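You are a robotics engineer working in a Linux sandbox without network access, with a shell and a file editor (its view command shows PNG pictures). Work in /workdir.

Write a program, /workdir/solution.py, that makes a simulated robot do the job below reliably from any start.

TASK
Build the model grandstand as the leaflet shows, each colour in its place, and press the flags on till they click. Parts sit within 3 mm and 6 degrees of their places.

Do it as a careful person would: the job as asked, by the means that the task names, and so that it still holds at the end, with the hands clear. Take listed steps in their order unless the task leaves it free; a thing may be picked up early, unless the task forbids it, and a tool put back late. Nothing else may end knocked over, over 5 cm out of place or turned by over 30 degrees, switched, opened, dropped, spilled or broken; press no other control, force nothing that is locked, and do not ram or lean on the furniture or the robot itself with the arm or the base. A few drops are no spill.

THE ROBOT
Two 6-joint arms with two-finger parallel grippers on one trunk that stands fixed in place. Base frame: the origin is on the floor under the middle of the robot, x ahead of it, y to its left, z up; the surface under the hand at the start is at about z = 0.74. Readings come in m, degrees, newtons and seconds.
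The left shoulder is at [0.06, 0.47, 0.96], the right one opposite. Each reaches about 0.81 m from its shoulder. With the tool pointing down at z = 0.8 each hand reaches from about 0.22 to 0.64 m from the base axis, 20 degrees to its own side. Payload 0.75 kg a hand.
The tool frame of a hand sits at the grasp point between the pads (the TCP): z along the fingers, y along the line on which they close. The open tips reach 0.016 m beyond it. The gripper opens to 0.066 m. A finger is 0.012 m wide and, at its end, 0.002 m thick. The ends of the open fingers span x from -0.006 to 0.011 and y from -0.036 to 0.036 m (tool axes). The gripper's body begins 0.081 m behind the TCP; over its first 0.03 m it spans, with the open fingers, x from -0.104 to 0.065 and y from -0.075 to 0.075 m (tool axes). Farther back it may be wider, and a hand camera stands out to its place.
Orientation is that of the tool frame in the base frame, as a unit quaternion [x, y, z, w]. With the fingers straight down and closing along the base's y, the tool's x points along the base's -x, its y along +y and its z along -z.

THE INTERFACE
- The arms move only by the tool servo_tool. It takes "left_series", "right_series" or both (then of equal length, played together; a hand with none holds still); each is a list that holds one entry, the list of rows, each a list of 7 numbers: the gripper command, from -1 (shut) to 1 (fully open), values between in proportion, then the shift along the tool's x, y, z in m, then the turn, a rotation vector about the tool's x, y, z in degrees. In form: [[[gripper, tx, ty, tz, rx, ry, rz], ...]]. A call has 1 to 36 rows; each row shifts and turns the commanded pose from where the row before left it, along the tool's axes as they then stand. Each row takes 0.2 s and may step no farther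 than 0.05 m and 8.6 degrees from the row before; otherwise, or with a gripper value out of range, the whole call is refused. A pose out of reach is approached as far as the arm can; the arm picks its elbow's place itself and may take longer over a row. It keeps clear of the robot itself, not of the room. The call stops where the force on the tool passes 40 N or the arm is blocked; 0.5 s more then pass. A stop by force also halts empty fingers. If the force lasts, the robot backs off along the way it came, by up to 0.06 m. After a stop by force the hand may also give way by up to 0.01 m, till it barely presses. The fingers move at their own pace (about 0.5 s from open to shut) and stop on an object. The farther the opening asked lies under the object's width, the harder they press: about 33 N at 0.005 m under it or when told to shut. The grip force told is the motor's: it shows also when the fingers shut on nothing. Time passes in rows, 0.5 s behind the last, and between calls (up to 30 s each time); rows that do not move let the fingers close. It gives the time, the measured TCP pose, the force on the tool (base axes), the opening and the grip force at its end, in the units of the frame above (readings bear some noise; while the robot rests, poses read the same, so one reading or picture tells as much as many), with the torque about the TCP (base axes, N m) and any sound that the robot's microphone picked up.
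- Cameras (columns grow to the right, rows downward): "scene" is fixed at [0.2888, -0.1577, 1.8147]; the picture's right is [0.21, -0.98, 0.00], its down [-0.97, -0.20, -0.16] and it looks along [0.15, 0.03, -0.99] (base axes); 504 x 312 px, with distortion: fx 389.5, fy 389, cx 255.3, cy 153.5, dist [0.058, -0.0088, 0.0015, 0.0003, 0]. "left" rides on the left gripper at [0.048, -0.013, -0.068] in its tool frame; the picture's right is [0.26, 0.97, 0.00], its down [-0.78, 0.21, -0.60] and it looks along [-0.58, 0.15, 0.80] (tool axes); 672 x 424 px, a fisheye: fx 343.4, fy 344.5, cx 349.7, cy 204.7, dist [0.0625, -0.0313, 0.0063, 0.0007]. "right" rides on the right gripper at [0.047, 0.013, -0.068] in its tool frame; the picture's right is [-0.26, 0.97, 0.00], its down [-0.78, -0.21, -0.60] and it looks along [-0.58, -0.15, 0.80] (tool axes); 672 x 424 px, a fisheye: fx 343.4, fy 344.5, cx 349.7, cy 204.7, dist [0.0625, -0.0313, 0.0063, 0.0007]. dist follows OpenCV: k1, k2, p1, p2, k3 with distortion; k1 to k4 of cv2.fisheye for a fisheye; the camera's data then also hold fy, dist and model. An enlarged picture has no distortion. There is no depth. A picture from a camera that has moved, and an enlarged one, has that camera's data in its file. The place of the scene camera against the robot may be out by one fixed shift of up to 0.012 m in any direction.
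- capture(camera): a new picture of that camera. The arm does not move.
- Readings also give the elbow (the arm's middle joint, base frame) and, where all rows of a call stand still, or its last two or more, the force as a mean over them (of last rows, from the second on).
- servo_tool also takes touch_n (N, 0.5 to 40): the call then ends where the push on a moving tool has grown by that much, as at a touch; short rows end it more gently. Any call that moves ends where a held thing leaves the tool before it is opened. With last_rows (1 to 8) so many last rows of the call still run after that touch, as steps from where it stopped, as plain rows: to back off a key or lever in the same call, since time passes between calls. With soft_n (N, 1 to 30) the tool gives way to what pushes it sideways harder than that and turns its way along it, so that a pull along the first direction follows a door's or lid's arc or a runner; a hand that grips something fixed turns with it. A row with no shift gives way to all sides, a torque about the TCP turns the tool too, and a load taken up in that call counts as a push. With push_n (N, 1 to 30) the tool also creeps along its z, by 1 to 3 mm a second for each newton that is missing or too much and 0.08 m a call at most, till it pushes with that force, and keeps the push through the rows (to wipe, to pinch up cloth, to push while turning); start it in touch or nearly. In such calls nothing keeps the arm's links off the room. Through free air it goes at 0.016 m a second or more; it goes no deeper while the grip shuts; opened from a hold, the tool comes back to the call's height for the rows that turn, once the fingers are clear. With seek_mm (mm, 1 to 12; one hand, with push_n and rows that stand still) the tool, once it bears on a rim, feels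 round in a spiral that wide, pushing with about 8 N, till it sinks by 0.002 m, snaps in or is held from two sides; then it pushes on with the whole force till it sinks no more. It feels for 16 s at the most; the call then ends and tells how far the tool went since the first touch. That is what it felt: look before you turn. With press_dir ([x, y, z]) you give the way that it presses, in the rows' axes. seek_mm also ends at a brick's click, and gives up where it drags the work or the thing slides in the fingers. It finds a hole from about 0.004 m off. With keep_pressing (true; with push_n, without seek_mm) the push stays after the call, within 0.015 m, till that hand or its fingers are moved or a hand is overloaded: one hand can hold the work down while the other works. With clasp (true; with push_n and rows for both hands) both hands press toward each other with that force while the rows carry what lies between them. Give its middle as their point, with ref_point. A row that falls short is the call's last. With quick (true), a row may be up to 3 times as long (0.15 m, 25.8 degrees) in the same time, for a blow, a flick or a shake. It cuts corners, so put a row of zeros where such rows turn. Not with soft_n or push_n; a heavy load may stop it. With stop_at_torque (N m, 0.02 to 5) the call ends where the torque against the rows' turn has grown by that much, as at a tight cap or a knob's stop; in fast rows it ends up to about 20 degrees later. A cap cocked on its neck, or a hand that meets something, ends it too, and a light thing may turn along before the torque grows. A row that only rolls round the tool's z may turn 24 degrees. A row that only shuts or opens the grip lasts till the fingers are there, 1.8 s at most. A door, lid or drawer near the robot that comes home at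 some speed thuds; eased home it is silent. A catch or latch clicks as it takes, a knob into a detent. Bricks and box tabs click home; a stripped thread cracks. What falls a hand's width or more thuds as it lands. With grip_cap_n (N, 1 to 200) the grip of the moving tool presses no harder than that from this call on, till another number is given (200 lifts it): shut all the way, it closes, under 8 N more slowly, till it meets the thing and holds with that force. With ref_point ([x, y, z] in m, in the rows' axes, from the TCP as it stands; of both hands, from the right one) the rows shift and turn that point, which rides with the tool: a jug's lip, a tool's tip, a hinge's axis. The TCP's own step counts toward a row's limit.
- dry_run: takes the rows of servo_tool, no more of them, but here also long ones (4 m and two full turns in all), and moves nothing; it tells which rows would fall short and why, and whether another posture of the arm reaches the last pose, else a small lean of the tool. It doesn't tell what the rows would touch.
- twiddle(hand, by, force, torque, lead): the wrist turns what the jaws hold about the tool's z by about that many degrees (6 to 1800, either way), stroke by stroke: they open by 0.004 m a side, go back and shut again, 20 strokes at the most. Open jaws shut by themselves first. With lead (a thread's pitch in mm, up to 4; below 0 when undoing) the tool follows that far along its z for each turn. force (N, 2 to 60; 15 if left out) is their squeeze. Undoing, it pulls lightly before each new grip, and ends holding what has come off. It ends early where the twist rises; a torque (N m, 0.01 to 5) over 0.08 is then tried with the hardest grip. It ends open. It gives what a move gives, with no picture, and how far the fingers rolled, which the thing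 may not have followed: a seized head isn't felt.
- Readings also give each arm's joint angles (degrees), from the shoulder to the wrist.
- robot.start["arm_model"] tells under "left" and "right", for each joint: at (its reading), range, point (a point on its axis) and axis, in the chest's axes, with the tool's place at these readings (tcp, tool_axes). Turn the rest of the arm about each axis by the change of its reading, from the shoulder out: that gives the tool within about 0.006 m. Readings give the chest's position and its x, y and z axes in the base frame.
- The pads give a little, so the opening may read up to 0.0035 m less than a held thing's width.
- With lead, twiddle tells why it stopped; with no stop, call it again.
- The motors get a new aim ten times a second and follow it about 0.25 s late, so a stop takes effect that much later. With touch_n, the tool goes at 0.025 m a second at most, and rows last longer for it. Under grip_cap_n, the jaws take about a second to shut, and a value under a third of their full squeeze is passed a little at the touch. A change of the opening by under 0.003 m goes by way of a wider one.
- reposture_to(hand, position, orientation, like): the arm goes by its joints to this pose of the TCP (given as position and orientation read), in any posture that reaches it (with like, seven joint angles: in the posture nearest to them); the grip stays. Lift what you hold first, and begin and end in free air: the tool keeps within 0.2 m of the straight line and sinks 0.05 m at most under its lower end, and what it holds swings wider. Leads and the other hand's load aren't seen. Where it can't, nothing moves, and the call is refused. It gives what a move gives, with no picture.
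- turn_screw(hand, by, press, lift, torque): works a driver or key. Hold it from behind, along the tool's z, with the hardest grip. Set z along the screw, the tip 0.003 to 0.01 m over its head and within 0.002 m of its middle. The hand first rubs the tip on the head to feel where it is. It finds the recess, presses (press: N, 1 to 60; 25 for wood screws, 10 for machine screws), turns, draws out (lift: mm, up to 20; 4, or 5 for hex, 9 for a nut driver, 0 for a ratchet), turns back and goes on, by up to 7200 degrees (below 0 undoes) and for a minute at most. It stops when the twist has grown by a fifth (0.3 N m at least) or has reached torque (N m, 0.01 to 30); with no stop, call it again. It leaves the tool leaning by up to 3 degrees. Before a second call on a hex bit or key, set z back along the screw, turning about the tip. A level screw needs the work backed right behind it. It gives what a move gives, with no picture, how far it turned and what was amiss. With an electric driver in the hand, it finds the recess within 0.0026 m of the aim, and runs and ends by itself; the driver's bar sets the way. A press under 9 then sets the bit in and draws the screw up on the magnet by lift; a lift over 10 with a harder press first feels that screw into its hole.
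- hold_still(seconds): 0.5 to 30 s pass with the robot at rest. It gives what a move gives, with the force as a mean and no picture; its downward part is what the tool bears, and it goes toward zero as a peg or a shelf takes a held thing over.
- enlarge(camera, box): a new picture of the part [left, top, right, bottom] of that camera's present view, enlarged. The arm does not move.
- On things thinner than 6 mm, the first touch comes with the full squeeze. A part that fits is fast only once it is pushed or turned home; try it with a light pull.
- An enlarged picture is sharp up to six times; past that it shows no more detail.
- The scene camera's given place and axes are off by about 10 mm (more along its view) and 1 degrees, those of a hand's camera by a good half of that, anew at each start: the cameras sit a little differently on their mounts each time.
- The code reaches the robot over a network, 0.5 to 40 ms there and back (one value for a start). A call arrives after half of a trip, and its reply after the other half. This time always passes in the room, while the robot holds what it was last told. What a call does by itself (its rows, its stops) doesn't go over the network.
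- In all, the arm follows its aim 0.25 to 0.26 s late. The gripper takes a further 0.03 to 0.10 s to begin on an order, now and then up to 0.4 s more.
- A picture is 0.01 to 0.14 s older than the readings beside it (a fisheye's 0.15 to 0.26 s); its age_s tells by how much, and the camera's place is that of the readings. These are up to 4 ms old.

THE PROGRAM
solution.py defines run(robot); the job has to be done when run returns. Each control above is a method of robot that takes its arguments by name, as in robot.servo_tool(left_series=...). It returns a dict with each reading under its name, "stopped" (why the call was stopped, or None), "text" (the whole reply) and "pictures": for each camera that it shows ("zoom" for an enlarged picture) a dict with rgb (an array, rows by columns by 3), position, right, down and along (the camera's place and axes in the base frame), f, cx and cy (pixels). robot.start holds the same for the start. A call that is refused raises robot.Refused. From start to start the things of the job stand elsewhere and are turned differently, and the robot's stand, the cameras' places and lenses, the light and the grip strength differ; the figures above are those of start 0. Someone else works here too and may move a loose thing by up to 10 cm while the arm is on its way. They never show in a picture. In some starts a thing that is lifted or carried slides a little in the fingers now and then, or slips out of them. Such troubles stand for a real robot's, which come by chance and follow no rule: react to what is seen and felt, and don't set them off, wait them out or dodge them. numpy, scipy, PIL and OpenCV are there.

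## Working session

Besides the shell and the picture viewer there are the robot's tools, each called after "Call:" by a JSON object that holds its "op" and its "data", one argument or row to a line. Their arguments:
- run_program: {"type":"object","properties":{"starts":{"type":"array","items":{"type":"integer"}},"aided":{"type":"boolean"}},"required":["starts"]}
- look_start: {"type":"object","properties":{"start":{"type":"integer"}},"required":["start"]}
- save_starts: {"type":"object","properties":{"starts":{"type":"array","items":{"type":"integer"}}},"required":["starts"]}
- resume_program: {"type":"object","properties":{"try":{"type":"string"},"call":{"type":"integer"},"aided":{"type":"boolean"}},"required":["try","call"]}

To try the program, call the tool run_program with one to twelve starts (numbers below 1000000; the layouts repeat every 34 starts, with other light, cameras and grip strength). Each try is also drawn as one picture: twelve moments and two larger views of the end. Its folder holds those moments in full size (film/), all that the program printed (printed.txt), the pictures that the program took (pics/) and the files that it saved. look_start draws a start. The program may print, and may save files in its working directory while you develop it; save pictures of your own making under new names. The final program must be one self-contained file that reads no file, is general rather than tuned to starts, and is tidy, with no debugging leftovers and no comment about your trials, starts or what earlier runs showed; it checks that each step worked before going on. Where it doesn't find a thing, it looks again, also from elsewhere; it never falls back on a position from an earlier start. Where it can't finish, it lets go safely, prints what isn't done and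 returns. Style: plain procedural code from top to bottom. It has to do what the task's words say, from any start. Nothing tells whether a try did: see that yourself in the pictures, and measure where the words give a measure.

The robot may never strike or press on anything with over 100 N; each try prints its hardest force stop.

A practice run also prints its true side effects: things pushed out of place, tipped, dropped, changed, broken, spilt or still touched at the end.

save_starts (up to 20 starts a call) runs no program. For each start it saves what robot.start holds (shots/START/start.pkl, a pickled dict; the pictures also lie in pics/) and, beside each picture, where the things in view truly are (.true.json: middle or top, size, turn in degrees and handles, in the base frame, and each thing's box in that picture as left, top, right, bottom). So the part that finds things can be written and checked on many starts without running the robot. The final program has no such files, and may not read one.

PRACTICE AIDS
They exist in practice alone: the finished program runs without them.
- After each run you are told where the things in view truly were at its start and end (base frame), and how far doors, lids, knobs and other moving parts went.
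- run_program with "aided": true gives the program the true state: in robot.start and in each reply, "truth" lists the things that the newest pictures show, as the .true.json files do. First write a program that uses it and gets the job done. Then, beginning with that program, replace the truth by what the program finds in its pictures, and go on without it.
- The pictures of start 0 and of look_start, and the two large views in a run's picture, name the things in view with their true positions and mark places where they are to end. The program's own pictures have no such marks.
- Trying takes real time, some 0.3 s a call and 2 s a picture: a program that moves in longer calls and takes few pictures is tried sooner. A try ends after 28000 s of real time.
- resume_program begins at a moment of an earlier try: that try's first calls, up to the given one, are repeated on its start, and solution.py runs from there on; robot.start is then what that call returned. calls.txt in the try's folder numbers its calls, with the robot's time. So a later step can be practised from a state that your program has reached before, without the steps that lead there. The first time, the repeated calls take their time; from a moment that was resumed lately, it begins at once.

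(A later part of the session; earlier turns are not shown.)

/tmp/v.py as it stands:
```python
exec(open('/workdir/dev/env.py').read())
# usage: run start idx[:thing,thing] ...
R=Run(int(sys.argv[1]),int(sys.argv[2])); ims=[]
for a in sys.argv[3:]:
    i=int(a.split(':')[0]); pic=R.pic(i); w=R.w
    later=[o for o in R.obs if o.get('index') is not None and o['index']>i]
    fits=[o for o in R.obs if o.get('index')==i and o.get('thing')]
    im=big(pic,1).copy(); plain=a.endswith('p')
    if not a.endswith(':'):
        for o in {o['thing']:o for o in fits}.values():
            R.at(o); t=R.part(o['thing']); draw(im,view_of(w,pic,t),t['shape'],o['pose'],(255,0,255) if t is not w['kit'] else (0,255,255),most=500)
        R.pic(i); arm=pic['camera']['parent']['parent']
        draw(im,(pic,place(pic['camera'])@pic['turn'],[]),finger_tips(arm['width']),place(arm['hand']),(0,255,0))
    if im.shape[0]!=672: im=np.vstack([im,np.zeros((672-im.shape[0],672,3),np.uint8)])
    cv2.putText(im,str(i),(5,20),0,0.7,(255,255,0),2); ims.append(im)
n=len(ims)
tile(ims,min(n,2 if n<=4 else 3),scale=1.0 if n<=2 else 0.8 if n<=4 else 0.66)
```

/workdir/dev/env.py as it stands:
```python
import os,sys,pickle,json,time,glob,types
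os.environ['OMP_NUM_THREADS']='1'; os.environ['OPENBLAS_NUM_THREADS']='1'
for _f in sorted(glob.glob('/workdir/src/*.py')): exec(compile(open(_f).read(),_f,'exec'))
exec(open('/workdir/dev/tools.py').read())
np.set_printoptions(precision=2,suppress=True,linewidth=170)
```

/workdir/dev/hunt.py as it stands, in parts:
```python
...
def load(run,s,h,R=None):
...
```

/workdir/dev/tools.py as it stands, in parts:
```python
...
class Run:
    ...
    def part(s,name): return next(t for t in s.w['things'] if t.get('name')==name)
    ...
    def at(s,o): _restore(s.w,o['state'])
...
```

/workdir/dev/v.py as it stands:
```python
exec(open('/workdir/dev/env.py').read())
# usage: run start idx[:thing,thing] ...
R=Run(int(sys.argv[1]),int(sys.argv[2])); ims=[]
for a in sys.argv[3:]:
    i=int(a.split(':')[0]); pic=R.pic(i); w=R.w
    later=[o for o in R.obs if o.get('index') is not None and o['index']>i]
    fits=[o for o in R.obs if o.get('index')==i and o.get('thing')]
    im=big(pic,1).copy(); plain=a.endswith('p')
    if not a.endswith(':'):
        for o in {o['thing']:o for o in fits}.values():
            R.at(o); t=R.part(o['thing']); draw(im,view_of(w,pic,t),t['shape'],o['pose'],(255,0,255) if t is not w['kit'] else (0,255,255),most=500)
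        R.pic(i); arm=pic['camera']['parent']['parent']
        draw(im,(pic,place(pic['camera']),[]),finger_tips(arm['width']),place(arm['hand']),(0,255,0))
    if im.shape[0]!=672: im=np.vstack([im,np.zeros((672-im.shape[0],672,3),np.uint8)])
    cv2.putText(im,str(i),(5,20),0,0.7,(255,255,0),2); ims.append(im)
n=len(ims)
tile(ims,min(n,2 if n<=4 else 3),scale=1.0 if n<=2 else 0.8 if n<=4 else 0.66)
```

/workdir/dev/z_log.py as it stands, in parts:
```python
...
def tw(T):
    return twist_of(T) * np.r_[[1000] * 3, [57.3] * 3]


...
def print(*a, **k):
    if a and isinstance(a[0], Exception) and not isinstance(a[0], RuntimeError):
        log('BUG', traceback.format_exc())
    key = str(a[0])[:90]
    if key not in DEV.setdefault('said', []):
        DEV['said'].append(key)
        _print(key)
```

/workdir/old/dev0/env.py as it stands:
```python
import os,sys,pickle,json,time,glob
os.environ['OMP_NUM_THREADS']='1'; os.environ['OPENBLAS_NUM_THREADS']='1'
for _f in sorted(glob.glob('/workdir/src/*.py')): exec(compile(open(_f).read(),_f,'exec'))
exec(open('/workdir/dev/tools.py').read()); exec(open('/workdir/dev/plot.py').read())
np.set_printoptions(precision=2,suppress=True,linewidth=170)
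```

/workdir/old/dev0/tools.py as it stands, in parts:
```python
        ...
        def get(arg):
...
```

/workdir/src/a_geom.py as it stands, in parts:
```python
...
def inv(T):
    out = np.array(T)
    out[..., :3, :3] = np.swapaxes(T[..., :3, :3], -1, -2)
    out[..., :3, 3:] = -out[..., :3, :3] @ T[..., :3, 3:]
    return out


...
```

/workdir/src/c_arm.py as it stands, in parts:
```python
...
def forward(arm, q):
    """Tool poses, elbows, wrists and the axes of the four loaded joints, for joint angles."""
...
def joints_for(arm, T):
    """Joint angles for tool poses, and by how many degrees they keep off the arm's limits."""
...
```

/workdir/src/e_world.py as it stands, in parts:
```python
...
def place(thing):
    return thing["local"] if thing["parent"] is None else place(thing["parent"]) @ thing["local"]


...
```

View /tmp/m.png

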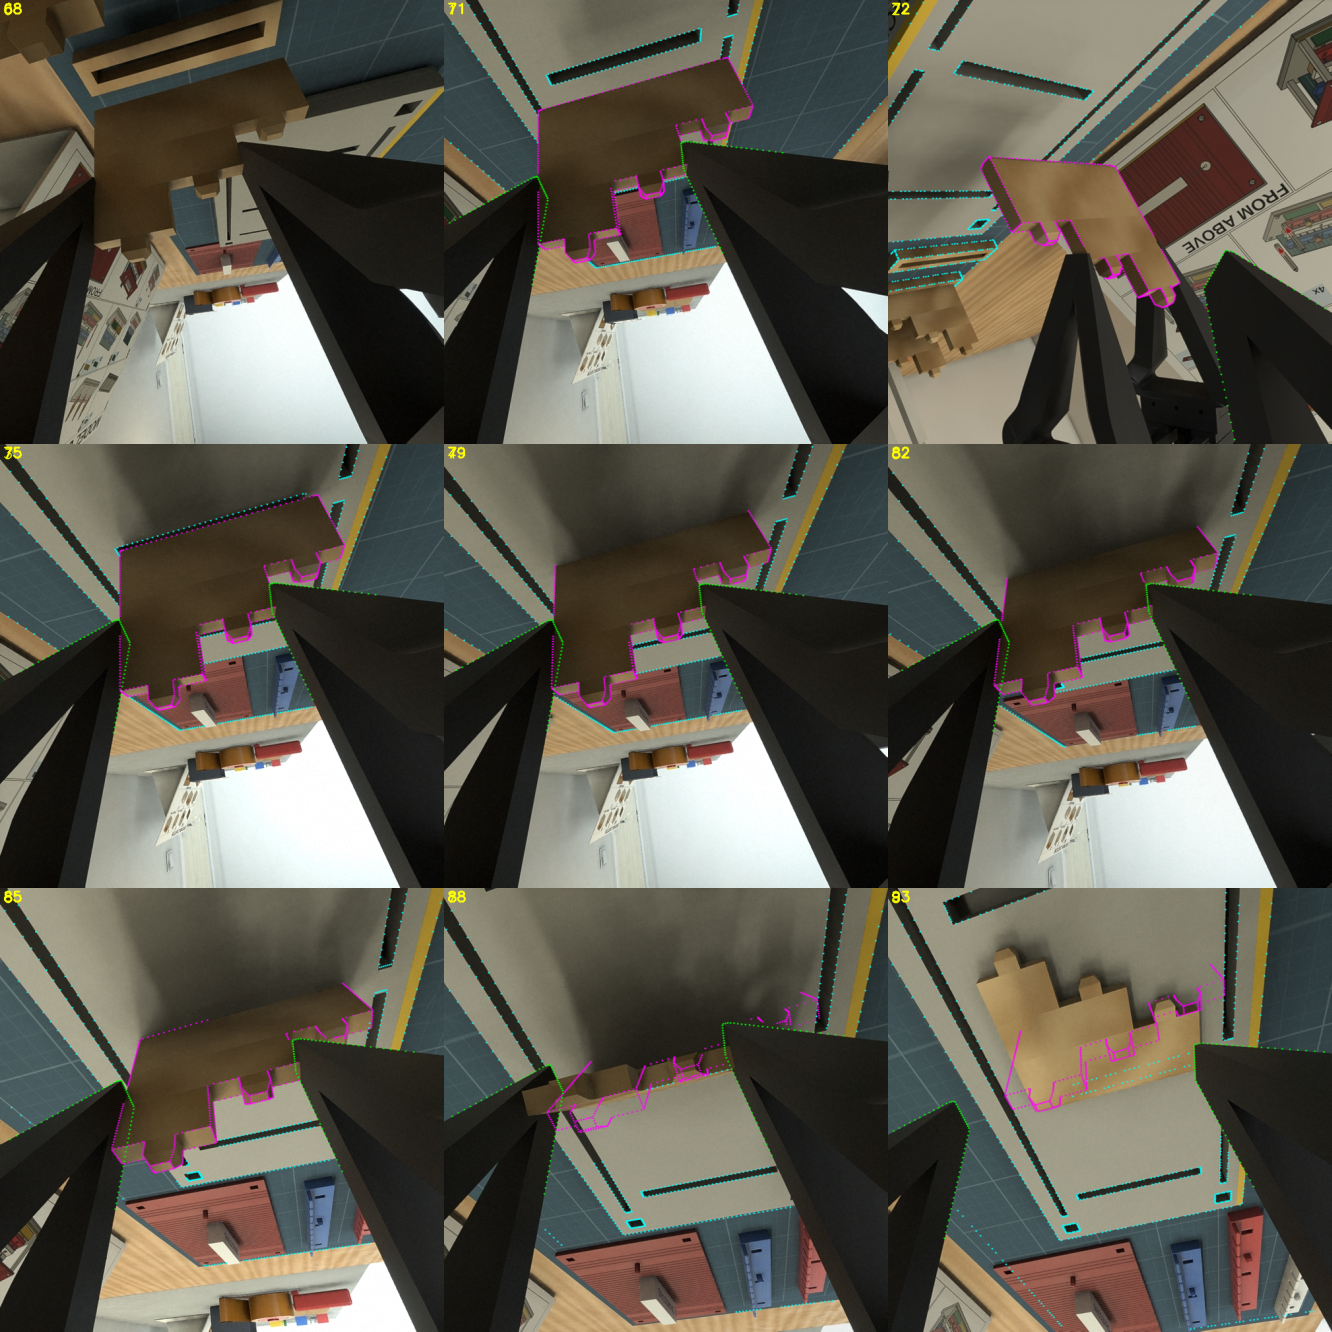

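```bash
cd /workdir && python dev/v.py 24 14 76 80 83 86 2>&1 | tail -3; python - <<'E'
exec(open('/workdir/dev/env.py').read())
R=Run(24,14)
for o in R.obs:
    if o.get('index') and 66<=o['index']<=90 and o.get('thing')=='left frame':
        R.at(o); p=R.part('left frame'); k=R.w['kit']
        print(o['index'],o['arm'],round(o['score'],2),'off goal',tw(inv(p['goal'])@inv(place(k))@o['pose']),'in hand',tw(p['local']))
E
```

```text
68 1 0.82 off goal [  74.02 -260.05   23.96    2.63   -0.76   -0.07] in hand [  23.05   13.12   50.17  110.18 -110.27  -29.57]
71 1 0.79 off goal [ -0.02 -88.8   45.72  -0.14  -0.35  -0.26] in hand [  21.43   12.44   51.28  112.21 -111.91  -28.82]
72 0 0.85 off goal [ -0.17 -88.7   45.85  -0.13  -0.38  -0.21] in hand [  21.46   12.44   51.29  112.23 -111.86  -28.87]
75 1 0.74 off goal [ -2.96 -81.86  15.04   0.    -0.17  -0.3 ] in hand [  21.46   12.43   51.28  112.18 -111.92  -28.87]
76 0 0.74 off goal [ -2.88 -81.79  15.22   0.02  -0.18  -0.38] in hand [  21.43   12.36   51.26  112.15 -111.98  -28.97]
79 1 0.77 off goal [ -0.23 -80.2    5.86   3.89  -0.53  -0.44] in hand [  21.42   12.32   51.23  112.21 -111.99  -29.  ]
80 0 0.82 off goal [ -0.23 -79.75   6.06   4.62  -0.72  -0.15] in hand [  18.75   12.05   52.52  114.53 -114.55  -25.94]
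82 1 0.47 off goal [ -0.37 -83.18   2.51   3.56  -0.64  -2.19] in hand [  18.3    11.96   52.58  114.71 -115.29  -25.37]
83 0 0.52 off goal [ -0.09 -82.57   2.91   5.16  -1.03  -2.15] in hand [  16.77   12.29   53.24  117.6  -114.63  -23.27]
82 1 0.77 off goal [ -0.15 -79.16   3.39   9.1   -1.08   0.02] in hand [  18.3    11.96   52.58  114.71 -115.29  -25.37]
83 0 0.84 off goal [ -0.18 -79.37   3.34   9.01  -1.1   -0.07] in hand [  12.76   12.11   54.15  118.45 -120.19  -17.89]
83 0 0.84 off goal [ -0.44 -79.24   3.44   9.02  -1.03  -0.14] in hand [  18.3    11.96   52.58  114.71 -115.29  -25.37]
82 1 0.77 off goal [ -0.16 -79.26   3.38   9.    -1.07  -0.07] in hand [  12.81   12.39   54.07  118.57 -119.96  -17.97]
85 1 0.35 off goal [ -0.45 -86.17   8.32   1.34  -1.53  -0.74] in hand [  12.84   12.12   54.21  118.49 -120.04  -18.01]
86 0 0.24 off goal [ -0.45 -85.41   8.91   2.58  -1.58  -3.01] in hand [  12.84   12.12   54.21  118.49 -120.04  -18.01]
85 1 0.78 off goal [ -0.23 -78.81   9.29  10.51  -1.83  -0.44] in hand [  12.84   12.12   54.21  118.49 -120.04  -18.01]
86 0 0.84 off goal [ -0.57 -79.44   9.54  10.66  -1.73  -0.23] in hand [   5.37   11.8    55.56  123.72 -126.1    -8.57]
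86 0 0.85 off goal [ -0.35 -79.61   9.39  10.75  -1.65  -0.13] in hand [  12.84   12.12   54.21  118.49 -120.04  -18.01]
85 1 0.77 off goal [ -0.28 -78.82   9.33  10.55  -1.77  -0.4 ] in hand [   6.11   11.9    55.24  123.45 -126.42   -8.07]
88 1 0.12 off goal [  -0.63 -105.44   -3.21    1.01   -1.91   -0.32] in hand [   5.44   11.85   55.18  123.71 -126.09   -8.49]
89 0 0.09 off goal [  -1.02 -105.52   -2.09    0.81   -0.34   -0.38] in hand [   5.44   11.85   55.18  123.71 -126.09   -8.49]
88 1 0.19 off goal [ -9.49 -92.76  -2.02  17.     6.54   4.6 ] in hand [   5.44   11.85   55.18  123.71 -126.09   -8.49]
89 0 0.2 off goal [ -5.33 -95.26   1.26  16.29   5.3  -13.43] in hand [   5.44   11.85   55.18  123.71 -126.09   -8.49]
89 0 0.18 off goal [ -3.8  -97.05  -0.17  14.51   5.42 -10.31] in hand [   5.44   11.85   55.18  123.71 -126.09   -8.49]
88 1 0.19 off goal [ -8.02 -91.29  -2.98  17.61   5.45   4.16] in hand [   5.44   11.85   55.18  123.71 -126.09   -8.49]
```

View /tmp/m.png

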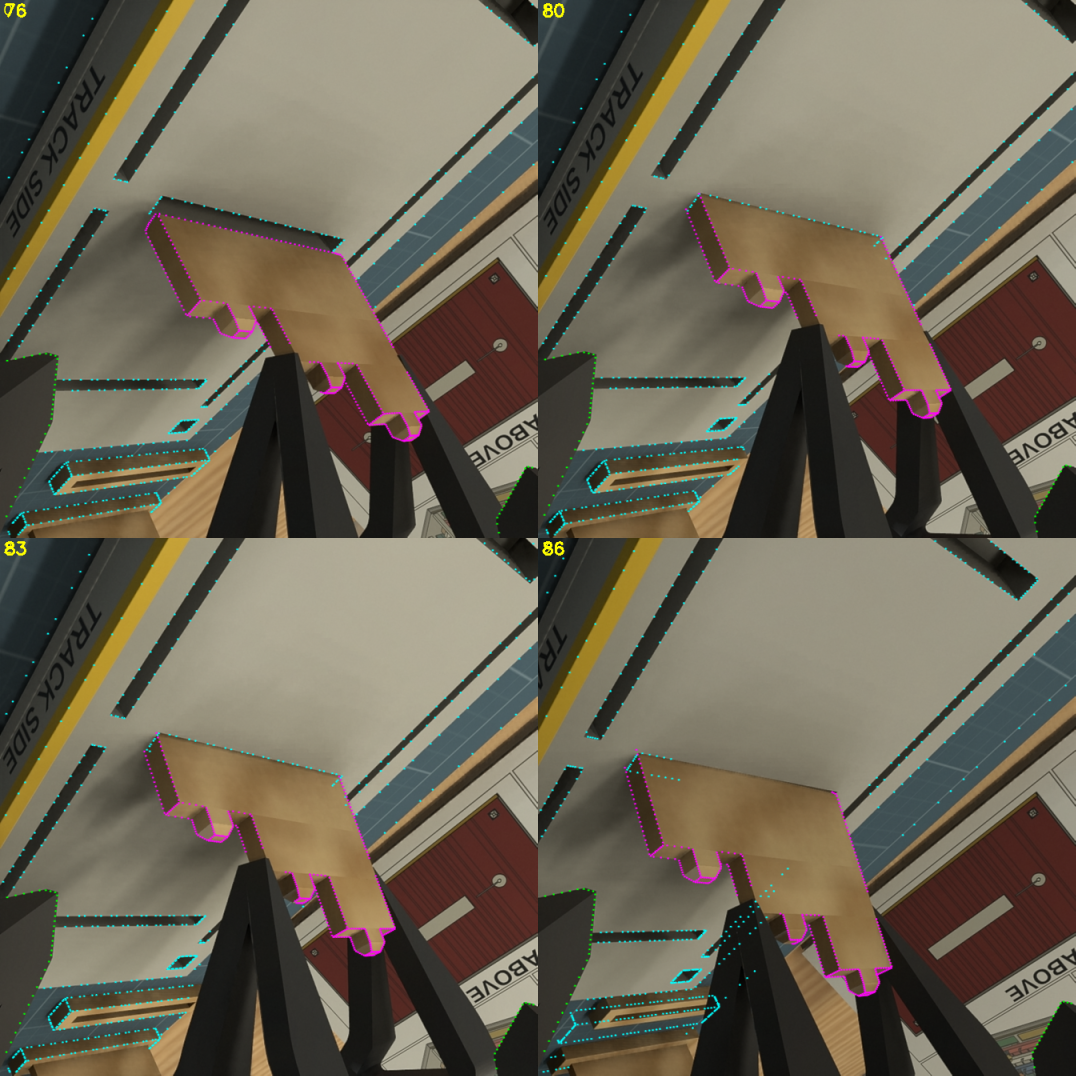

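```bash
cd /workdir && cat src/c_arm.py src/g_move.py; python - <<'E'
exec(open('/workdir/dev/env.py').read())
R=Run(24,14)
D=pickle.load(open('/workdir/runs/024_start14/drives.pkl','rb'))
arm=R.w['arms'][1]
for d in D:
    if 69<=d['call']<=90 and d['arm']=='right':
        q,m=joints_for(arm,d['path'][-1])
        print(d['call'],np.round(d['path'][-1][:3,3]*1000,1),'margin',np.round(m,1),'q want',q,'got',d['q'])
E
```

```text
# ---------------------------------------------------------------- the arms

def about(axis, degrees):
    """Rotation matrices about the x, y or z axis (0, 1, 2)."""
    angle = np.radians(degrees)
    R = np.zeros(np.shape(angle) + (3, 3))
    i, j = (axis + 1) % 3, (axis + 2) % 3
    R[..., axis, axis] = 1
    R[..., i, i] = R[..., j, j] = np.cos(angle)
    R[..., j, i], R[..., i, j] = np.sin(angle), -np.sin(angle)
    return R


def poses(rotations, shifts):
    T = np.zeros(np.broadcast_shapes(rotations.shape[:-2], np.shape(shifts)[:-1]) + (4, 4))
    T[..., :3, :3], T[..., :3, 3], T[..., 3, 3] = rotations, shifts, 1
    return T


def tool_reading(reply, name):
    return poses(Rotation.from_quat(reply[name + "_orientation"]).as_matrix(), reply[name + "_position"])


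def camera_reading(pic):
    return poses(Rotation.from_matrix(np.c_[pic["right"], pic["down"], pic["along"]]).as_matrix(), pic["position"])


def arm_build(start, name):
    """The lengths and limits of an arm."""
    model = start["arm_model"][name]
    points = np.array(model["point"] + [model["tcp"]])
    upper = points[3] - points[1]
    outward = np.cross(model["axis"][1], UP)
    return dict(name=name, side=model["axis"][0][2], shoulder=points[1] + start["chest position"],
                upper=norm(upper), bend=np.degrees(np.arctan2(upper @ outward, upper[2])) - model["at"][1],
                fore=norm(points[5] - points[3]), stem=norm(points[7] - points[5]),
                limits=np.delete(model["range"], 2, axis=0))


def forward(arm, q):
    """Tool poses, elbows, wrists and the axes of the four loaded joints, for joint angles."""
    q = np.asarray(q, float) * (arm["side"], 1, 1, arm["side"], 1, arm["side"])
    waist = about(2, q[..., 0])
    fore = waist @ about(1, q[..., 1] + q[..., 2])
    rolled = fore @ about(2, q[..., 3])
    tool = rolled @ about(1, q[..., 4]) @ about(2, q[..., 5])
    elbow = arm["shoulder"] + arm["upper"] * (waist @ about(1, q[..., 1] + arm["bend"]))[..., 2]
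    wrist = elbow + arm["fore"] * fore[..., 2]
    axes = waist[..., 1], waist[..., 1], arm["side"] * fore[..., 2], rolled[..., 1]
    return poses(tool, wrist + arm["stem"] * tool[..., 2]), elbow, wrist, axes


def joints_for(arm, T):
    """Joint angles for tool poses, and by how many degrees they keep off the arm's limits."""
    reach = T[..., :3, 3] - arm["stem"] * T[..., :3, 2] - arm["shoulder"]
    out, far = np.hypot(reach[..., 0], reach[..., 1]), np.linalg.norm(reach, axis=-1)
    a, b = arm["upper"], arm["fore"]
    waist = np.degrees(np.arctan2(reach[..., 1], reach[..., 0]))
    line = np.degrees(np.arctan2(out, reach[..., 2]))
    upper = line - np.degrees(np.arccos(np.clip((a * a + far * far - b * b) / (2 * a * far), -1, 1)))
    fore = line + np.degrees(np.arccos(np.clip((b * b + far * far - a * a) / (2 * b * far), -1, 1)))
    R = np.swapaxes(about(2, waist) @ about(1, fore), -1, -2) @ T[..., :3, :3]
    roll = np.degrees(np.arctan2(R[..., 1, 2], R[..., 0, 2]))
    pitch = np.degrees(np.arccos(np.clip(R[..., 2, 2], -1, 1)))
    spin = np.degrees(np.arctan2(R[..., 2, 1], -R[..., 2, 0]))
    side, lift = arm["side"], upper - arm["bend"]
    q = np.stack([side * waist, lift, fore - lift, side * roll, pitch, side * spin], -1)
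    room = np.minimum(q - arm["limits"][:, 0], arm["limits"][:, 1] - q).min(-1) - 4
    return q, np.minimum.reduce([room, fore - upper - 14, pitch - 12, 110 - np.abs(roll), (out - 0.15) * 200])


def joint_errors(arm, q, errors):
    """By how much the joints truly stand off their readings: an offset, and a sag under the arm's weight."""
    T, elbow, wrist, axes = forward(arm, q)
    levers = (wrist - arm["shoulder"]) / 0.4, (wrist - elbow) / 0.3, T[..., :3, 2], T[..., :3, 2]
    sag = np.zeros(np.shape(q))
    sag[..., 1:5] = errors[9:] * np.stack([np.cross(lever, axis)[..., 2] for lever, axis in zip(levers, axes)], -1)
    return errors[3:9] + sag


def true_tool(arm, errors):
    """Where the tool truly is, if the arm has these errors: a shift of its root (3), offsets (6) and sags (4)."""
    return pose(errors[:3]) @ forward(arm, arm["joints"] + joint_errors(arm, arm["joints"], errors))[0]


def readings_for(arm, T):
    """The joint readings at which the tool truly has the poses T."""
    q = joints_for(arm, pose(-arm["errors"][:3]) @ T @ inv(arm["hand"]["local"]))[0]
    return q - joint_errors(arm, q - joint_errors(arm, q, arm["errors"]), arm["errors"])


def droop(arm, q):
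    """How far the commands must lie off the joints to bear the arm's weight."""
    out = np.zeros(np.shape(q))
    out[..., 1] = -1.2 * np.sin(np.radians(q[..., 1] + arm["bend"]))
    out[..., 2] = -0.5 * np.sin(np.radians(q[..., 1] + q[..., 2]))
    return out


# ---------------------------------------------------------------- moving

JITTER = np.array([0.07, 0.15, 0.2, 0.12, 0.15, 0.12])
CLOSE_ENOUGH = np.array([0.03, 0.05, 0.05, 0.08, 0.08, 0.1])


def line(A, B, step):
    """Poses from A (left out) to B, at most a step apart."""
    shift, turn = B[:3, 3] - A[:3, 3], turn_of(inv(A) @ B)
    count = int(max(norm(shift), norm(turn) * 0.0057) / step) + 1
    return np.array([pose(shift * k / count) @ A @ pose(turn=turn * k / count) for k in range(1, count + 1)])


def send(world, arm, commands, still):
    """Plays the commanded poses and then some rows of rest."""
    rows = []
    for target in commands:
        for T in line(arm["command"], target, 0.047):
            step = inv(arm["command"]) @ T
            rows.append([arm["grip"], *step[:3, 3].tolist(), *turn_of(step).tolist()])
            arm["command"] = T
    rows += [[arm["grip"], 0, 0, 0, 0, 0, 0]] * still
    for first in range(0, len(rows), 36):
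        reply = world["robot"].servo_tool(**{arm["name"] + "_series": [rows[first:first + 36]]})
        for each in world["arms"]:
            note(world, each, reply)
        if reply["stopped"]:
            arm["command"] = arm["reading"]
        if arm["held"] and arm["held"]["clicks"] and re.search("snap|click", reply["text"].partition("heard")[2]):
            arm["held"]["clicked"] = True
        need(not reply["stopped"], f"the {arm['name']} arm was stopped: {reply['stopped']}")
        need(all(each["width"] > 1 * MM for each in world["arms"] if each["held"]), "a part has slipped from the fingers")
    return reply


def drive(world, arm, Ts, free=True):
    """Moves the tool through poses, with commands that make up for the arm's weight and friction.
    A move through free air also corrects each joint's trim and friction, by a Kalman filter of its own."""
    path, at, way, commands = readings_for(arm, Ts), arm["joints"], np.zeros(6), []
    arm["lag doubt"] += np.diag([0.003, 0.0007]) ** 2 * min(np.abs(path[-1] - at).max(), 40) ** 2
    for q in path:
        moves = np.abs(q - at) > CLOSE_ENOUGH
        way, at = np.where(moves, np.sign(q - at), way), np.where(moves, q, at)
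        commands.append(forward(arm, q + droop(arm, q) + arm["lag"][:, 0] + arm["lag"][:, 1] * way)[0])
    reply = send(world, arm, commands, 2)
    if free:
        h = np.c_[np.abs(way), way]
        Ph = np.einsum("jab,jb->ja", arm["lag doubt"], h)
        gain = Ph / (np.sum(Ph * h, 1) + JITTER ** 2)[:, None]
        arm["lag"] = arm["lag"] + gain * np.clip(path[-1] - arm["joints"], -0.6, 0.6)[:, None]
        arm["lag doubt"] = arm["lag doubt"] - gain[:, :, None] * Ph[:, None]
    return reply


def miss(A, B, points):
    """How far, at most, the points lie apart under two poses."""
    return np.linalg.norm(moved(A, points) - moved(B, points), axis=1).max()


def settle(world, arm, T, across, along):
    """Corrects the tool's pose till its pads lie where the pose T puts them, within so many mm across and along
    the fingers. A small miss across them is made up by the wrist alone, which moves more finely than the arm."""
    wrist = pose((0, 0, -arm["stem"]))
    for leniency in np.linspace(1, 2, 8):
        now = place(arm["hand"])
        off = moved(inv(now) @ T, PAD) - PAD
        if abs(off[2]) > leniency * along * MM or norm(off[:2]) > 5 * MM:
            drive(world, arm, T[None])
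        elif norm(off[:2]) > leniency * across * MM:
            turn = np.degrees(np.cross(UP, off)) / (arm["stem"] + PAD[2])
            drive(world, arm, (now @ wrist @ pose(turn=turn) @ inv(wrist))[None])
        else:
            break


def slide(world, arm, T, step=0.008, free=True):
    """Moves the tool along a straight line."""
    return drive(world, arm, line(place(arm["hand"]), T, step), free)


def set_fingers(world, arm, width):
    grip = float(np.clip(2 * width / OPEN - 1, -1, 1))
    if abs(grip - arm["grip"]) > 0.01:
        arm["grip"] = grip
        send(world, arm, [], 1)


def travel(world, arm, T):
    """Takes the tool to a pose along a free way; the other arm makes room if need be."""
    way, other = route(world, arm, T, 100), other_arm(world, arm)
    if way is None and miss(place(other["hand"]), home(other), PAD[None]) > 0.03:
        aside = route(world, other, home(other), 300)
        need(aside is not None, "the arms are in each other's way")
        drive(world, other, aside)
    if way is None:
        way = route(world, arm, T, 400)
    need(way is not None, f"the {arm['name']} arm has no free way")
    drive(world, arm, way)


def go_home(world, arm):
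    if miss(place(arm["hand"]), home(arm), PAD[None]) > 0.03:
        travel(world, arm, home(arm))Traceback (most recent call last):
  File "<stdin>", line 7, in <module>
  File "/workdir/src/c_arm.py", line 57, in joints_for
    reach = T[..., :3, 3] - arm["stem"] * T[..., :3, 2] - arm["shoulder"]
            ~^^^^^^^^^^^^
IndexError: too many indices for array: array is 1-dimensional, but 2 were indexed
```

```bash
cd /workdir && python - <<'E'
exec(open('/workdir/dev/env.py').read())
R=Run(24,14)
D=pickle.load(open('/workdir/runs/024_start14/drives.pkl','rb'))
arm=R.w['arms'][1]
print(arm['limits'].T)
for d in D:
    if 69<=d['call']<=90 and d['arm']=='right':
        q=d['path'][-1]
        print(d['call'],np.round(forward(arm,q)[0][:3,3]*1000,1),'q want',q,'got',d['q'])
for m in R.moves:
    if m[0] in (81,84,87): print(m[6][:100], [l for l in m[6].split('\n') if not l.startswith(('left_','right_','t:','chest'))])
E
```

```text
[[-175. -104.    2. -175. -105. -175.]
 [ 175.   70.  178.  175.  126.  175.]]
69 [536.1 -39.4 842.1] q want [ 36.05  65.3   25.85  20.44  77.02 -56.54] got [ 36.09  65.83  23.96  20.27  77.98 -56.27]
73 [535.3 -30.3 821.8] q want [ 36.73  70.04  20.29  20.49  77.6  -55.83] got [ 36.79  72.66  16.73  20.27  79.46 -54.91]
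74 [537.4 -30.3 814.2] q want [ 36.61  72.33  17.12  20.42  78.45 -55.56] got [ 36.65  69.42  23.09  20.84  75.41 -56.75]
77 [537.9 -29.6 813. ] q want [ 36.58  75.    12.01  20.46  80.76 -54.76] got [ 36.67  71.01  19.75  20.25  76.87 -56.15]
78 [538.1 -29.4 806.1] q want [ 36.58  75.66  12.01  20.5   80.15 -55.01] got [ 36.41  70.84  22.12  21.02  75.1  -57.07]
81 [530.7 -35.1 796.8] q want [ 37.65  75.99  12.02  16.68  82.32 -52.79] got [ 37.13  69.25  24.92  17.64  74.79 -55.55]
84 [520.2 -45.  796. ] q want [ 39.61  75.38  12.02   9.83  86.58 -49.21] got [ 39.08  68.62  23.17  10.02  80.77 -50.58]
87 [504.3 -60.6 796.1] q want [ 41.84  75.03  11.99   2.48  93.09 -46.15] got [ 40.44  70.41  20.35   2.47  88.23 -47.02]
90 [516.5 -69.8 801. ] q want [ 40.43  72.14  16.88   2.45  89.96 -46.86] got [ 40.11  68.61  24.88   2.55  86.21 -47.3 ]
t: 141.7
left_position: [0.4212, 0.019, 0.8676]
left_orientation: [0.534, 0.755, 0.106, 0.366]
left_ ["right joints allow a turn about the tool's z of: [230.0, -120.0]"]
t: 148.3
left_position: [0.4212, 0.0186, 0.8673]
left_orientation: [0.534, 0.754, 0.105, 0.366]
left ["right joints allow a turn about the tool's z of: [220.0, -120.0]"]
t: 156.1
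left_position: [0.4211, 0.0187, 0.8669]
left_orientation: [0.534, 0.754, 0.105, 0.366]
left ["right joints allow a turn about the tool's z of: [220.0, -120.0]"]
```

```bash
cd /workdir && cat src/i_plan.py
```

```text
# ---------------------------------------------------------------- choosing grasps

KINDS = ("build", "rest", "park", "hand")
MAT_SPOTS = np.array([(x, y, MAT) for x in (-160, -120, -30, 60) for y in range(-380, 400, 54)]) * MM


def places_along(a, b):
    """Places for a finger's pad between two edges."""
    insets = np.array([3, 4.5] if b - a < 0.02 else [4.5, 8]) * MM
    insets = insets[insets < (b - a) / 2 - 0.7 * MM]
    return np.r_[a + insets, b - insets, np.linspace(a, b, 2 * int((b - a) / 0.035) + 3)[1:-1]]


def with_room(shape, grasps):
    """Those grasps in which the open hand keeps off the part, each with how far it backs off to be clear of it."""
    for back in (0, 0.012, 0.03):
        clouds = hand_clouds(grasps["G"] @ pose((0, 0, -back)), grasps["width"] + 2 * GAP)
        grasps = some(grasps, clearance(clouds, shape["bulk"]) > 2.2 * MM)
    skin = swept(inv(grasps["G"]), shape["skin"])
    between = np.where(np.abs(skin[..., 0] - PAD[0]) < 0.02, 0.016 - skin[..., 2], 0).max(1)
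    return dict(grasps, back=np.maximum(between + 0.012, 0.03))


def grasps_of(shape):
    """All useful ways to pinch a part squarely: the tool's pose in the part's frame, the width between the fingers
    and a cost."""
    if "grasps" in shape:
        return shape["grasps"]
    pad = np.array([(-4.7, 0, 3.3), (4.7, 0, 3.3), (-3, 0, -2), (3, 0, -2), (0, 0, 1)]) * MM
    found = []
    for *spans, axis, turn, penalty in shape["pinches"]:
        low, high = np.array(spans).T * MM
        lines = [places_along(a, b) for a, b in zip(low, high)]
        lines[axis] = [(low[axis] + high[axis]) / 2]
        facing = np.roll(np.eye(3), axis - 1, axis=0)
        R = np.concatenate([facing @ about(1, np.arange(0, 360, 15.0)) @ about(2, flip) for flip in (0.0, 180.0)])
        Gs = poses(R, np.array(list(itertools.product(*lines)))[:, None]).reshape(-1, 4, 4)
        inside = np.delete(np.minimum(swept(Gs, pad) - low, high - swept(Gs, pad)), axis, -1).min(-1)
        Gs = pose(turn=(0, 0, turn)) @ Gs
        cost = penalty + np.mean(np.clip(1 - inside / (2 * MM), 0, 2.5) ** 2, 1)
        cost += np.sum(((Gs[:, :3, 3] - shape["hold"][0]) / shape["hold"][1]) ** 2, 1)
        keep = cost < cost.min() + 3.5
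        found.append((Gs[keep] @ pose(-PAD), np.full(keep.sum(), high[axis] - low[axis]), cost[keep]))
    Gs, width, cost = map(np.concatenate, zip(*found))
    shape["grasps"] = with_room(shape, dict(G=Gs, width=width, cost=cost, square=Gs, narrow=width))
    return shape["grasps"]


def slanted_grasps(shape):
    """Pinches that meet the part's faces at a slant. Each keeps the square one, and its width, that it may end as."""
    square, found = grasps_of(shape), []
    square = some(square, square["cost"] < square["cost"].min() + 1.5)
    for slant, axis, back in itertools.product((-24, -12, 12, 24), np.eye(3)[::2], (0, 2.5 * MM)):
        Gs = square["G"] @ pose(PAD, slant * axis) @ pose(-PAD - back * UP)
        x, y, z = np.moveaxis(swept(inv(Gs), shape["skin"]) - PAD, -1, 0)
        touched = (np.abs(x) < 7 * MM) & (np.abs(z + 5 * MM) < 9 * MM)
        low, high = np.where(touched, y, 0).min(1), np.where(touched, y, 0).max(1)
        Gs[:, :3, 3] += Gs[:, :3, 1] * (low + high)[:, None] / 2
        cost = square["cost"] + 2 + abs(slant) / 6 + 0.5 * back / MM
        found.append(some(dict(square, G=Gs, width=np.maximum(high - low, square["width"]), cost=cost), high - low > 0.9 * square["width"]))
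    return with_room(shape, {key: np.concatenate([each[key] for each in found]) for key in square})


def some(grasps, ids):
    return {key: value[ids] for key, value in grasps.items()}


def reach_costs(arm, Ts, back, lift):
    """What it costs the arm to come to each tool pose from behind and to leave it upward; infinite out of reach."""
    body = np.concatenate([piece["corners"] for piece, side, _ in gripper() if not side])
    cost = np.full(Ts.shape[:-2], np.inf)
    above = (Ts[..., 2, :3] @ body.T).min(-1) + Ts[..., 2, 3] > TABLE_TOP + 5 * MM
    Ts, back = Ts[above], np.broadcast_to(back, above.shape)[above]
    q, room = joints_for(arm, Ts)
    room = np.min([room] + [joints_for(arm, T)[1] for T in (Ts @ poses(np.eye(3), -back[:, None] * UP), raised(Ts, lift))], 0)
    stretch = 2 * np.exp((14 + arm["bend"] - q[:, 2]).clip(None, 0) / 14)
    cost[above] = np.where(room > 0, 1.2 * np.exp(-room.clip(0) / 6) + stretch + 0.6 * (1 + Ts[:, 2, 2]), np.inf)
    return cost


def room_on_way(arm, Ts, grasps, lift, solids):
    """How near the hand comes to the solids on that way."""
    wide = grasps["width"] + 2 * GAP
    room = clearance(arm_clouds(arm, Ts, wide), solids)
    for share, height in ((0.3, 0), (0.6, 0), (1, 0), (0, lift / 2), (0, lift)):
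        fits = room > -1 * MM
        if fits.any():
            on_way = raised(Ts @ poses(np.eye(3), -share * grasps["back"][:, None] * UP), height)[fits]
            room[fits] = np.minimum(room[fits], clearance(arm_clouds(arm, on_way, (wide if share else grasps["width"])[fits]), solids) - 2 * MM * share)
    return room


def room_costs(arm, Ts, grasps, lift, solids):
    """What it costs that the hand comes near other things, above all near those that a touch would tip over."""
    room = room_on_way(arm, Ts, grasps, lift, solids)
    cost = np.where(room > -1 * MM, 2.5 * np.exp(-room / (1.5 * MM)) + np.exp(-room / (8 * MM)), np.inf)
    fits, frail = np.isfinite(cost), [s for s in solids if s["frail"]]
    if frail and fits.any():
        cost[fits] += 10 * np.exp(-room_on_way(arm, Ts[fits], some(grasps, fits), lift, frail) / (4 * MM))
    return cost


def costs_at(arm, T, grasps, lift, solids, most=500):
    """For each grasp, what it costs the arm to take the part from the pose T, or to leave it there."""
    Ts = T @ grasps["G"]
    cost = reach_costs(arm, Ts, grasps["back"], lift)
    order = np.argsort(cost + grasps["cost"])[:np.isfinite(cost).sum()]
    out = np.full(len(Ts), np.inf)
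    for first in range(0, len(order), 300):
        if np.isfinite(out).sum() < most:
            ids = order[first:first + 300]
            out[ids] = cost[ids] + room_costs(arm, Ts[ids], some(grasps, ids), lift, solids)
    return out


def alike(Gs, G, turn):
    """Which of the grasps pinch the part near where G does, and are turned less than about so many degrees from it."""
    apart = np.linalg.norm(Gs[:, :3, 3] + Gs[:, :3, :3] @ PAD - moved(G, PAD), axis=1)
    return (np.abs(Gs[:, :3, :3] - G[:3, :3]).max((1, 2)) < np.radians(turn)) & (apart < 0.02)


def varied(grasps, cost, count):
    """The cheapest grasps, passing over those much like a cheaper one."""
    cost, ids = cost.copy(), []
    while len(ids) < count and np.isfinite(cost).any():
        ids.append(cost.argmin())
        cost[alike(grasps["G"], grasps["G"][ids[-1]], 6)] = np.inf
    return np.array(ids, int)


def goals_of(part):
    return [part["goal"] @ pose(turn=(0, 0, turn)) for turn in part["shape"]["turns"]]


def lift_of(part):
    return part["shape"]["sink"] + 18 * MM


def free_spots(world, part, solids):
    """Poses in which the part can rest on clear places of the mat."""
    shape = part["shape"]
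    rests = [rest for rest in shape["rests"] if shape["stands"] or rest[2, 2] < 0.9]
    Ts = poses(about(2, np.arange(0, 360, 30.0)), MAT_SPOTS[:, None]).reshape(-1, 1, 4, 4) @ rests
    Ts = place(world["kit"]) @ Ts.reshape(-1, 4, 4)
    return Ts[clearance([(swept(Ts, shape["skin"]), 0.0)], standing(world, solids)) > 0.018]


def vacant_places(world, part):
    """The places on the base plate that wait for parts of the same shape."""
    return np.array([place(world["kit"]) @ goal for other in world["parts"] for goal in goals_of(other)
                     if other["shape"] is part["shape"] and other is not part and not other["built"]]).reshape(-1, 4, 4)


def air_spots(part):
    """Poses in free air between the two arms."""
    turns = Rotation.create_group("I").as_matrix()
    turns = np.concatenate([about(2, np.arange(0, 360, 30.0)), turns])
    middles = np.array([(x, y, z) for x in (0.32, 0.4) for y in (-0.08, 0.0, 0.08) for z in (0.87, 0.93)])
    return (poses(turns, middles[:, None]) @ pose(-part["shape"]["middle"])).reshape(-1, 4, 4)


def hands_apart(first, second):
    """The room between two hands on one part, for each pair of their grasps."""
    room = np.zeros((len(first["G"]), len(second["G"])))
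    for k, (G, width, back) in enumerate(zip(first["G"], first["width"], first["back"])):
        solids = gripper_solids(G, width + GAP) + gripper_solids(G @ pose((0, 0, -back / 2)), width + 2 * GAP)
        room[k] = np.min([clearance(hand_clouds(second["G"] @ poses(np.eye(3), -share * second["back"][:, None] * UP),
                                                second["width"] + 2 * GAP), solids) for share in (0, 0.5, 1)], 0)
    return room


def best_relay(part, giver, first, taker, second, spots, kind, solids):
    """The cheapest way to pass the part from one of the first grasps to one of the second, at one of the spots.
    A part that can't tip over may be let go a little above the mat."""
    in_air, drop = kind == "hand", 3 * MM * (kind == "rest" and not part["shape"]["frail"])
    first, second = (some(grasps, varied(grasps, grasps["cost"], 60 if in_air else 120)) for grasps in (first, second))
    if not (len(first["G"]) and len(second["G"]) and len(spots)):
        return dict(kind=kind, cost=np.inf)
    pair = first["cost"][:, None] + second["cost"]
    if in_air:
        room = hands_apart(first, second)
        pair = pair + 1.5 + np.where(room > 2 * MM, 3 * np.exp(-room / (6 * MM)), np.inf)
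    lift = 0.0 if in_air else lift_of(part)
    give, take = (reach_costs(arm, spots[:, None] @ grasps["G"], grasps["back"], lift) for arm, grasps in ((giver, first), (taker, second)))
    extra = 1.5 + (1 - spots[:, 2, 2]) * (0.3 if in_air else 1)
    best = dict(cost=np.inf)
    bounds = np.array([(pair + a[:, None] + b).min() for a, b in zip(give, take)]) + extra
    for k in np.argsort(bounds)[:60]:
        if bounds[k] + 0.8 >= best["cost"]:
            break
        if in_air and clearance([(swept(spots[k:k + 1], part["shape"]["skin"]), 0.0)], solids)[0] < 0.025:
            continue
        for arm, grasps, cost, spot in ((giver, first, give[k], raised(spots[k], drop)), (taker, second, take[k], spots[k])):
            ids = np.flatnonzero(np.isfinite(cost))
            cost[ids] += room_costs(arm, spot @ grasps["G"][ids], some(grasps, ids), lift, solids)
        total = pair + give[k][:, None] + take[k] + extra[k]
        i, j = np.unravel_index(total.argmin(), total.shape)
        if total[i, j] < best["cost"]:
            best = dict(cost=total[i, j], arm=giver, grasp=some(first, i), spot=spots[k], taker=taker, regrasp=some(second, j))
    return dict(best, kind=kind)


def relays(world, part, takes, costs_on, solids):
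    """Plans that change the grip: the part is rested, parked in a vacant place or handed over, and then taken
    with a grasp that has the given costs from there on."""
    places = dict(rest=free_spots(world, part, solids), park=vacant_places(world, part), hand=air_spots(part))
    return [best_relay(part, arm, own, taker, dict(grasps_of(part["shape"]), cost=cost), spots, kind, solids)
            for taker, cost in zip(world["arms"], costs_on) for arm, own in takes for kind, spots in places.items()
            if kind != "hand" or arm is not taker]


def ways_to_take(world, part, grasps, solids):
    """For each arm that can take the part, or for the one that holds it, the grasps with their costs."""
    for arm in world["arms"]:
        if arm["held"] is part:
            return [(arm, some(dict(arm["grasp"], G=inv(part["local"]), cost=np.float64(0)), None))]
    costs = [grasps["cost"] + costs_at(arm, place(part), grasps, lift_of(part), solids, 1500) for arm in world["arms"]]
    return [(arm, some(dict(grasps, cost=cost), np.isfinite(cost))) for arm, cost in zip(world["arms"], costs) if np.isfinite(cost).any()]


def plan(world, part, good_enough, kinds=KINDS):
    """How to get a part on toward its place: the arm and the grasp that take it, the spot to bring it to, and the
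    cost, which is infinite if there is no way. Unless it can go straight there at a cost that is good enough,
    changes of grip are weighed too, and after them slanted grasps."""
    def wary(grasps):
        return dict(grasps, cost=grasps["cost"] + 2 * sum(alike(grasps["G"], G, 22) for G in part["failed"]))

    def best():
        return min([each for each in plans if each["kind"] in kinds], key=lambda each: each["cost"], default=dict(cost=np.inf))

    grasps, solids, lift = wary(grasps_of(part["shape"])), obstacles(world, part), lift_of(part)
    goals = [place(part["support"]) @ goal for goal in goals_of(part)]
    takes, plans = ways_to_take(world, part, grasps, solids), []
    for (arm, own), goal in itertools.product(takes, goals):
        cost = own["cost"] + costs_at(arm, goal, own, lift, solids, 200)
        plans.append(dict(cost=cost.min(), arm=arm, grasp=some(own, cost.argmin()), spot=goal, kind="build"))
    if best()["cost"] > good_enough:
        placing = grasps["cost"] + [np.min([costs_at(arm, goal, grasps, lift, solids, 400) for goal in goals], 0) for arm in world["arms"]]
        plans += relays(world, part, takes, placing, solids)
        if best()["cost"] > 18 and part["parent"] is world["kit"]:
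            slanted = ways_to_take(world, part, wary(slanted_grasps(part["shape"])), solids)
            plans += relays(world, part, slanted, placing, solids)
            takes += slanted
    if best()["cost"] > 20 and part["shape"]["stands"]:
        righting = np.where(grasps["G"][:, 2, 2] < -0.6, 12 + grasps["cost"], np.inf)
        plans += relays(world, part, takes, [righting] * 2, solids)
    return best()
```

```bash
cd /workdir && python dev/v.py 24 14 111 115: 118 119 126 127 135 136 153 2>&1 | tail -3; python - <<'E'
exec(open('/workdir/dev/env.py').read())
R=Run(24,14)
D=pickle.load(open('/workdir/runs/024_start14/drives.pkl','rb'))
for d in D:
    if 106<=d['call']<=156:
        arm=R.w['arms'][d['arm']=='right']; q=d['path'][-1]
        print(d['call'],d['arm'][0],np.round((forward(arm,d['q'])[0]-forward(arm,q)[0])[:3,3]*1000,1),np.round(q[1:3]),np.array(d['F']))
last={}
for o in R.obs:
    if o.get('index') and 104<=o['index']<=156 and o.get('thing')=='left frame': last[o['index']]=o
for o in last.values():
        R.at(o); p=R.part('left frame'); k=R.w['kit']
        print(o['index'],o['arm'],round(o['score'],2),'off goal',np.round(tw(inv(p['goal'])@inv(place(k))@o['pose']),1), np.round(tw(place(k)),1)[[0,1,5]])
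E
```

```text
106 r [-3.4  2.3 -7.5] [33. 87.] [12.5  5.4 -4.1]
108 r [-1.   0.3 -1.8] [34. 88.] [0.1 0.1 3.9]
109 r [ 0.2 -1.7 -0.7] [35. 88.] [-2.9 -0.2 -0.7]
110 r [ 0.4  0.7 -0.1] [39. 84.] [-9.2 -3.9  3.2]
112 r [ 0.3 -0.   0.1] [39. 84.] [ 0.8  0.8 -0.2]
114 r [0.  0.4 0.2] [36. 83.] [ 1.2  0.7 -6.4]
116 r [ 0.8 -2.2  6.1] [62. 33.] [-13.2 -14.7   0.3]
117 l [ 0.7 -1.3 -0.2] [49. 70.] [-9.6  4.4  3.2]
120 r [-0.3 -1.2  0.4] [61. 36.] [15.  17.6 -2.4]
121 r [-3.   0.3  0.1] [62. 36.] [-13.2 -13.8   1.1]
124 r [ 0.3 -1.7  1.8] [63. 34.] [ -8.4 -10.4   1.2]
125 r [-0.9 -1.2  4.3] [63. 35.] [-6.4 -8.   8.6]
128 r [-0.7  0.6  5.1] [64. 35.] [1.3 2.9 7.7]
131 r [-0.6  1.6  5.9] [63. 36.] [-4.8 -5.8  8.3]
134 r [-0.5  2.2  6.3] [62. 38.] [5.1 9.3 9.6]
137 r [-0.9  0.2 -4.9] [60. 38.] [ 1.1  1.6 -6.1]
138 r [ 0.9 -0.7 -1.8] [60. 40.] [13.1 15.3 -2.5]
139 r [1.6 0.9 2.7] [61. 39.] [2.6 3.9 2.3]
142 r [-2.5  1.3 -1.8] [62. 37.] [-12.3 -17.4   1.6]
143 r [-1.2  1.7  4.6] [62. 38.] [5.3 8.1 9.2]
146 r [-0.3  0.9  5.7] [60. 42.] [-6.9 -6.2  9.1]
149 r [-0.6  0.6  6.5] [61. 41.] [-6.5 -7.3  9. ]
152 r [0.3 0.4 7. ] [61. 42.] [-5.8 -4.7 10.3]
155 r [-2.2 -0.2 -6.2] [58. 42.] [14.3 16.9 -5.4]
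107 1 0.67 off goal [  74.9 -364.    -6.    -0.1   -0.2    0. ] [525.9 -16.9   0.7]
111 1 0.81 off goal [  74.9 -364.    -5.9   -0.2   -0.     0. ] [525.9 -16.9   0.7]
115 1 0.77 off goal [  74.5 -363.8   28.3    0.7    0.4   -0.4] [525.9 -16.9   0.7]
118 1 0.82 off goal [  3.1 -82.8  35.9   0.2  -0.1  -1.4] [525.9 -17.2   0.7]
119 0 0.88 off goal [  2.8 -80.3  37.3   0.2  -0.6  -1.1] [525.9 -17.2   0.7]
122 1 0.69 off goal [ -6.  -78.5  16.7   0.5  -0.1   0.2] [525.2 -16.8   0.8]
123 0 0.74 off goal [ -3.  -79.3  16.1   0.1   0.3  -0. ] [525.2 -16.8   0.8]
126 1 0.78 off goal [ -2.1 -81.7  12.   -0.5  -0.3   0. ] [525.4 -17.2   0.7]
127 0 0.76 off goal [ -1.7 -81.4  11.9  -0.6   0.2  -0.1] [525.5 -17.2   0.7]
129 1 0.77 off goal [  0.3 -78.7  11.9   0.1  -0.4   0.3] [525.7 -17.1   0.7]
130 0 0.76 off goal [  0.2 -78.4  12.    0.1   0.    0.2] [525.7 -17.1   0.7]
132 1 0.77 off goal [  0.4 -78.4  12.    0.   -0.4   0.2] [525.9 -17.    0.7]
133 0 0.77 off goal [  0.5 -78.3  12.    0.   -0.    0.1] [525.9 -17.    0.7]
135 1 0.8 off goal [  1.  -79.   12.2  -0.1  -0.3   0.4] [526.1 -17.    0.7]
136 0 0.74 off goal [  0.9 -78.6  12.1  -0.1   0.    0.3] [526.  -17.    0.7]
140 1 0.81 off goal [  1.8 -78.5  18.2   0.8  -1.1   0.6] [526.2 -16.9   0.7]
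141 0 0.79 off goal [  2.2 -78.8  18.6   0.7  -0.7   0.6] [526.2 -16.9   0.7]
144 1 0.76 off goal [  0.  -78.9  12.2  -0.8  -0.2  -0.1] [526.3 -17.    0.7]
145 0 0.77 off goal [ -0.8 -78.7  12.   -0.7  -0.1  -0.2] [526.3 -17.    0.7]
147 1 0.79 off goal [  0.2 -78.9  12.3   0.8  -0.2   0.2] [526.1 -17.1   0.7]
148 0 0.76 off goal [ -0.1 -79.1  12.4   0.8  -0.2   0.2] [526.1 -17.1   0.7]
150 1 0.78 off goal [  0.2 -81.2  12.5  -0.4  -0.2   0.2] [526.  -17.2   0.7]
151 0 0.78 off goal [  0.1 -81.3  12.4  -0.4  -0.2   0.2] [526.  -17.2   0.7]
153 1 0.79 off goal [  0.7 -80.8  12.4  -0.7  -0.1  -0. ] [525.9 -17.3   0.7]
154 0 0.78 off goal [  0.7 -80.9  12.4  -0.7  -0.1   0. ] [525.9 -17.3   0.7]
```

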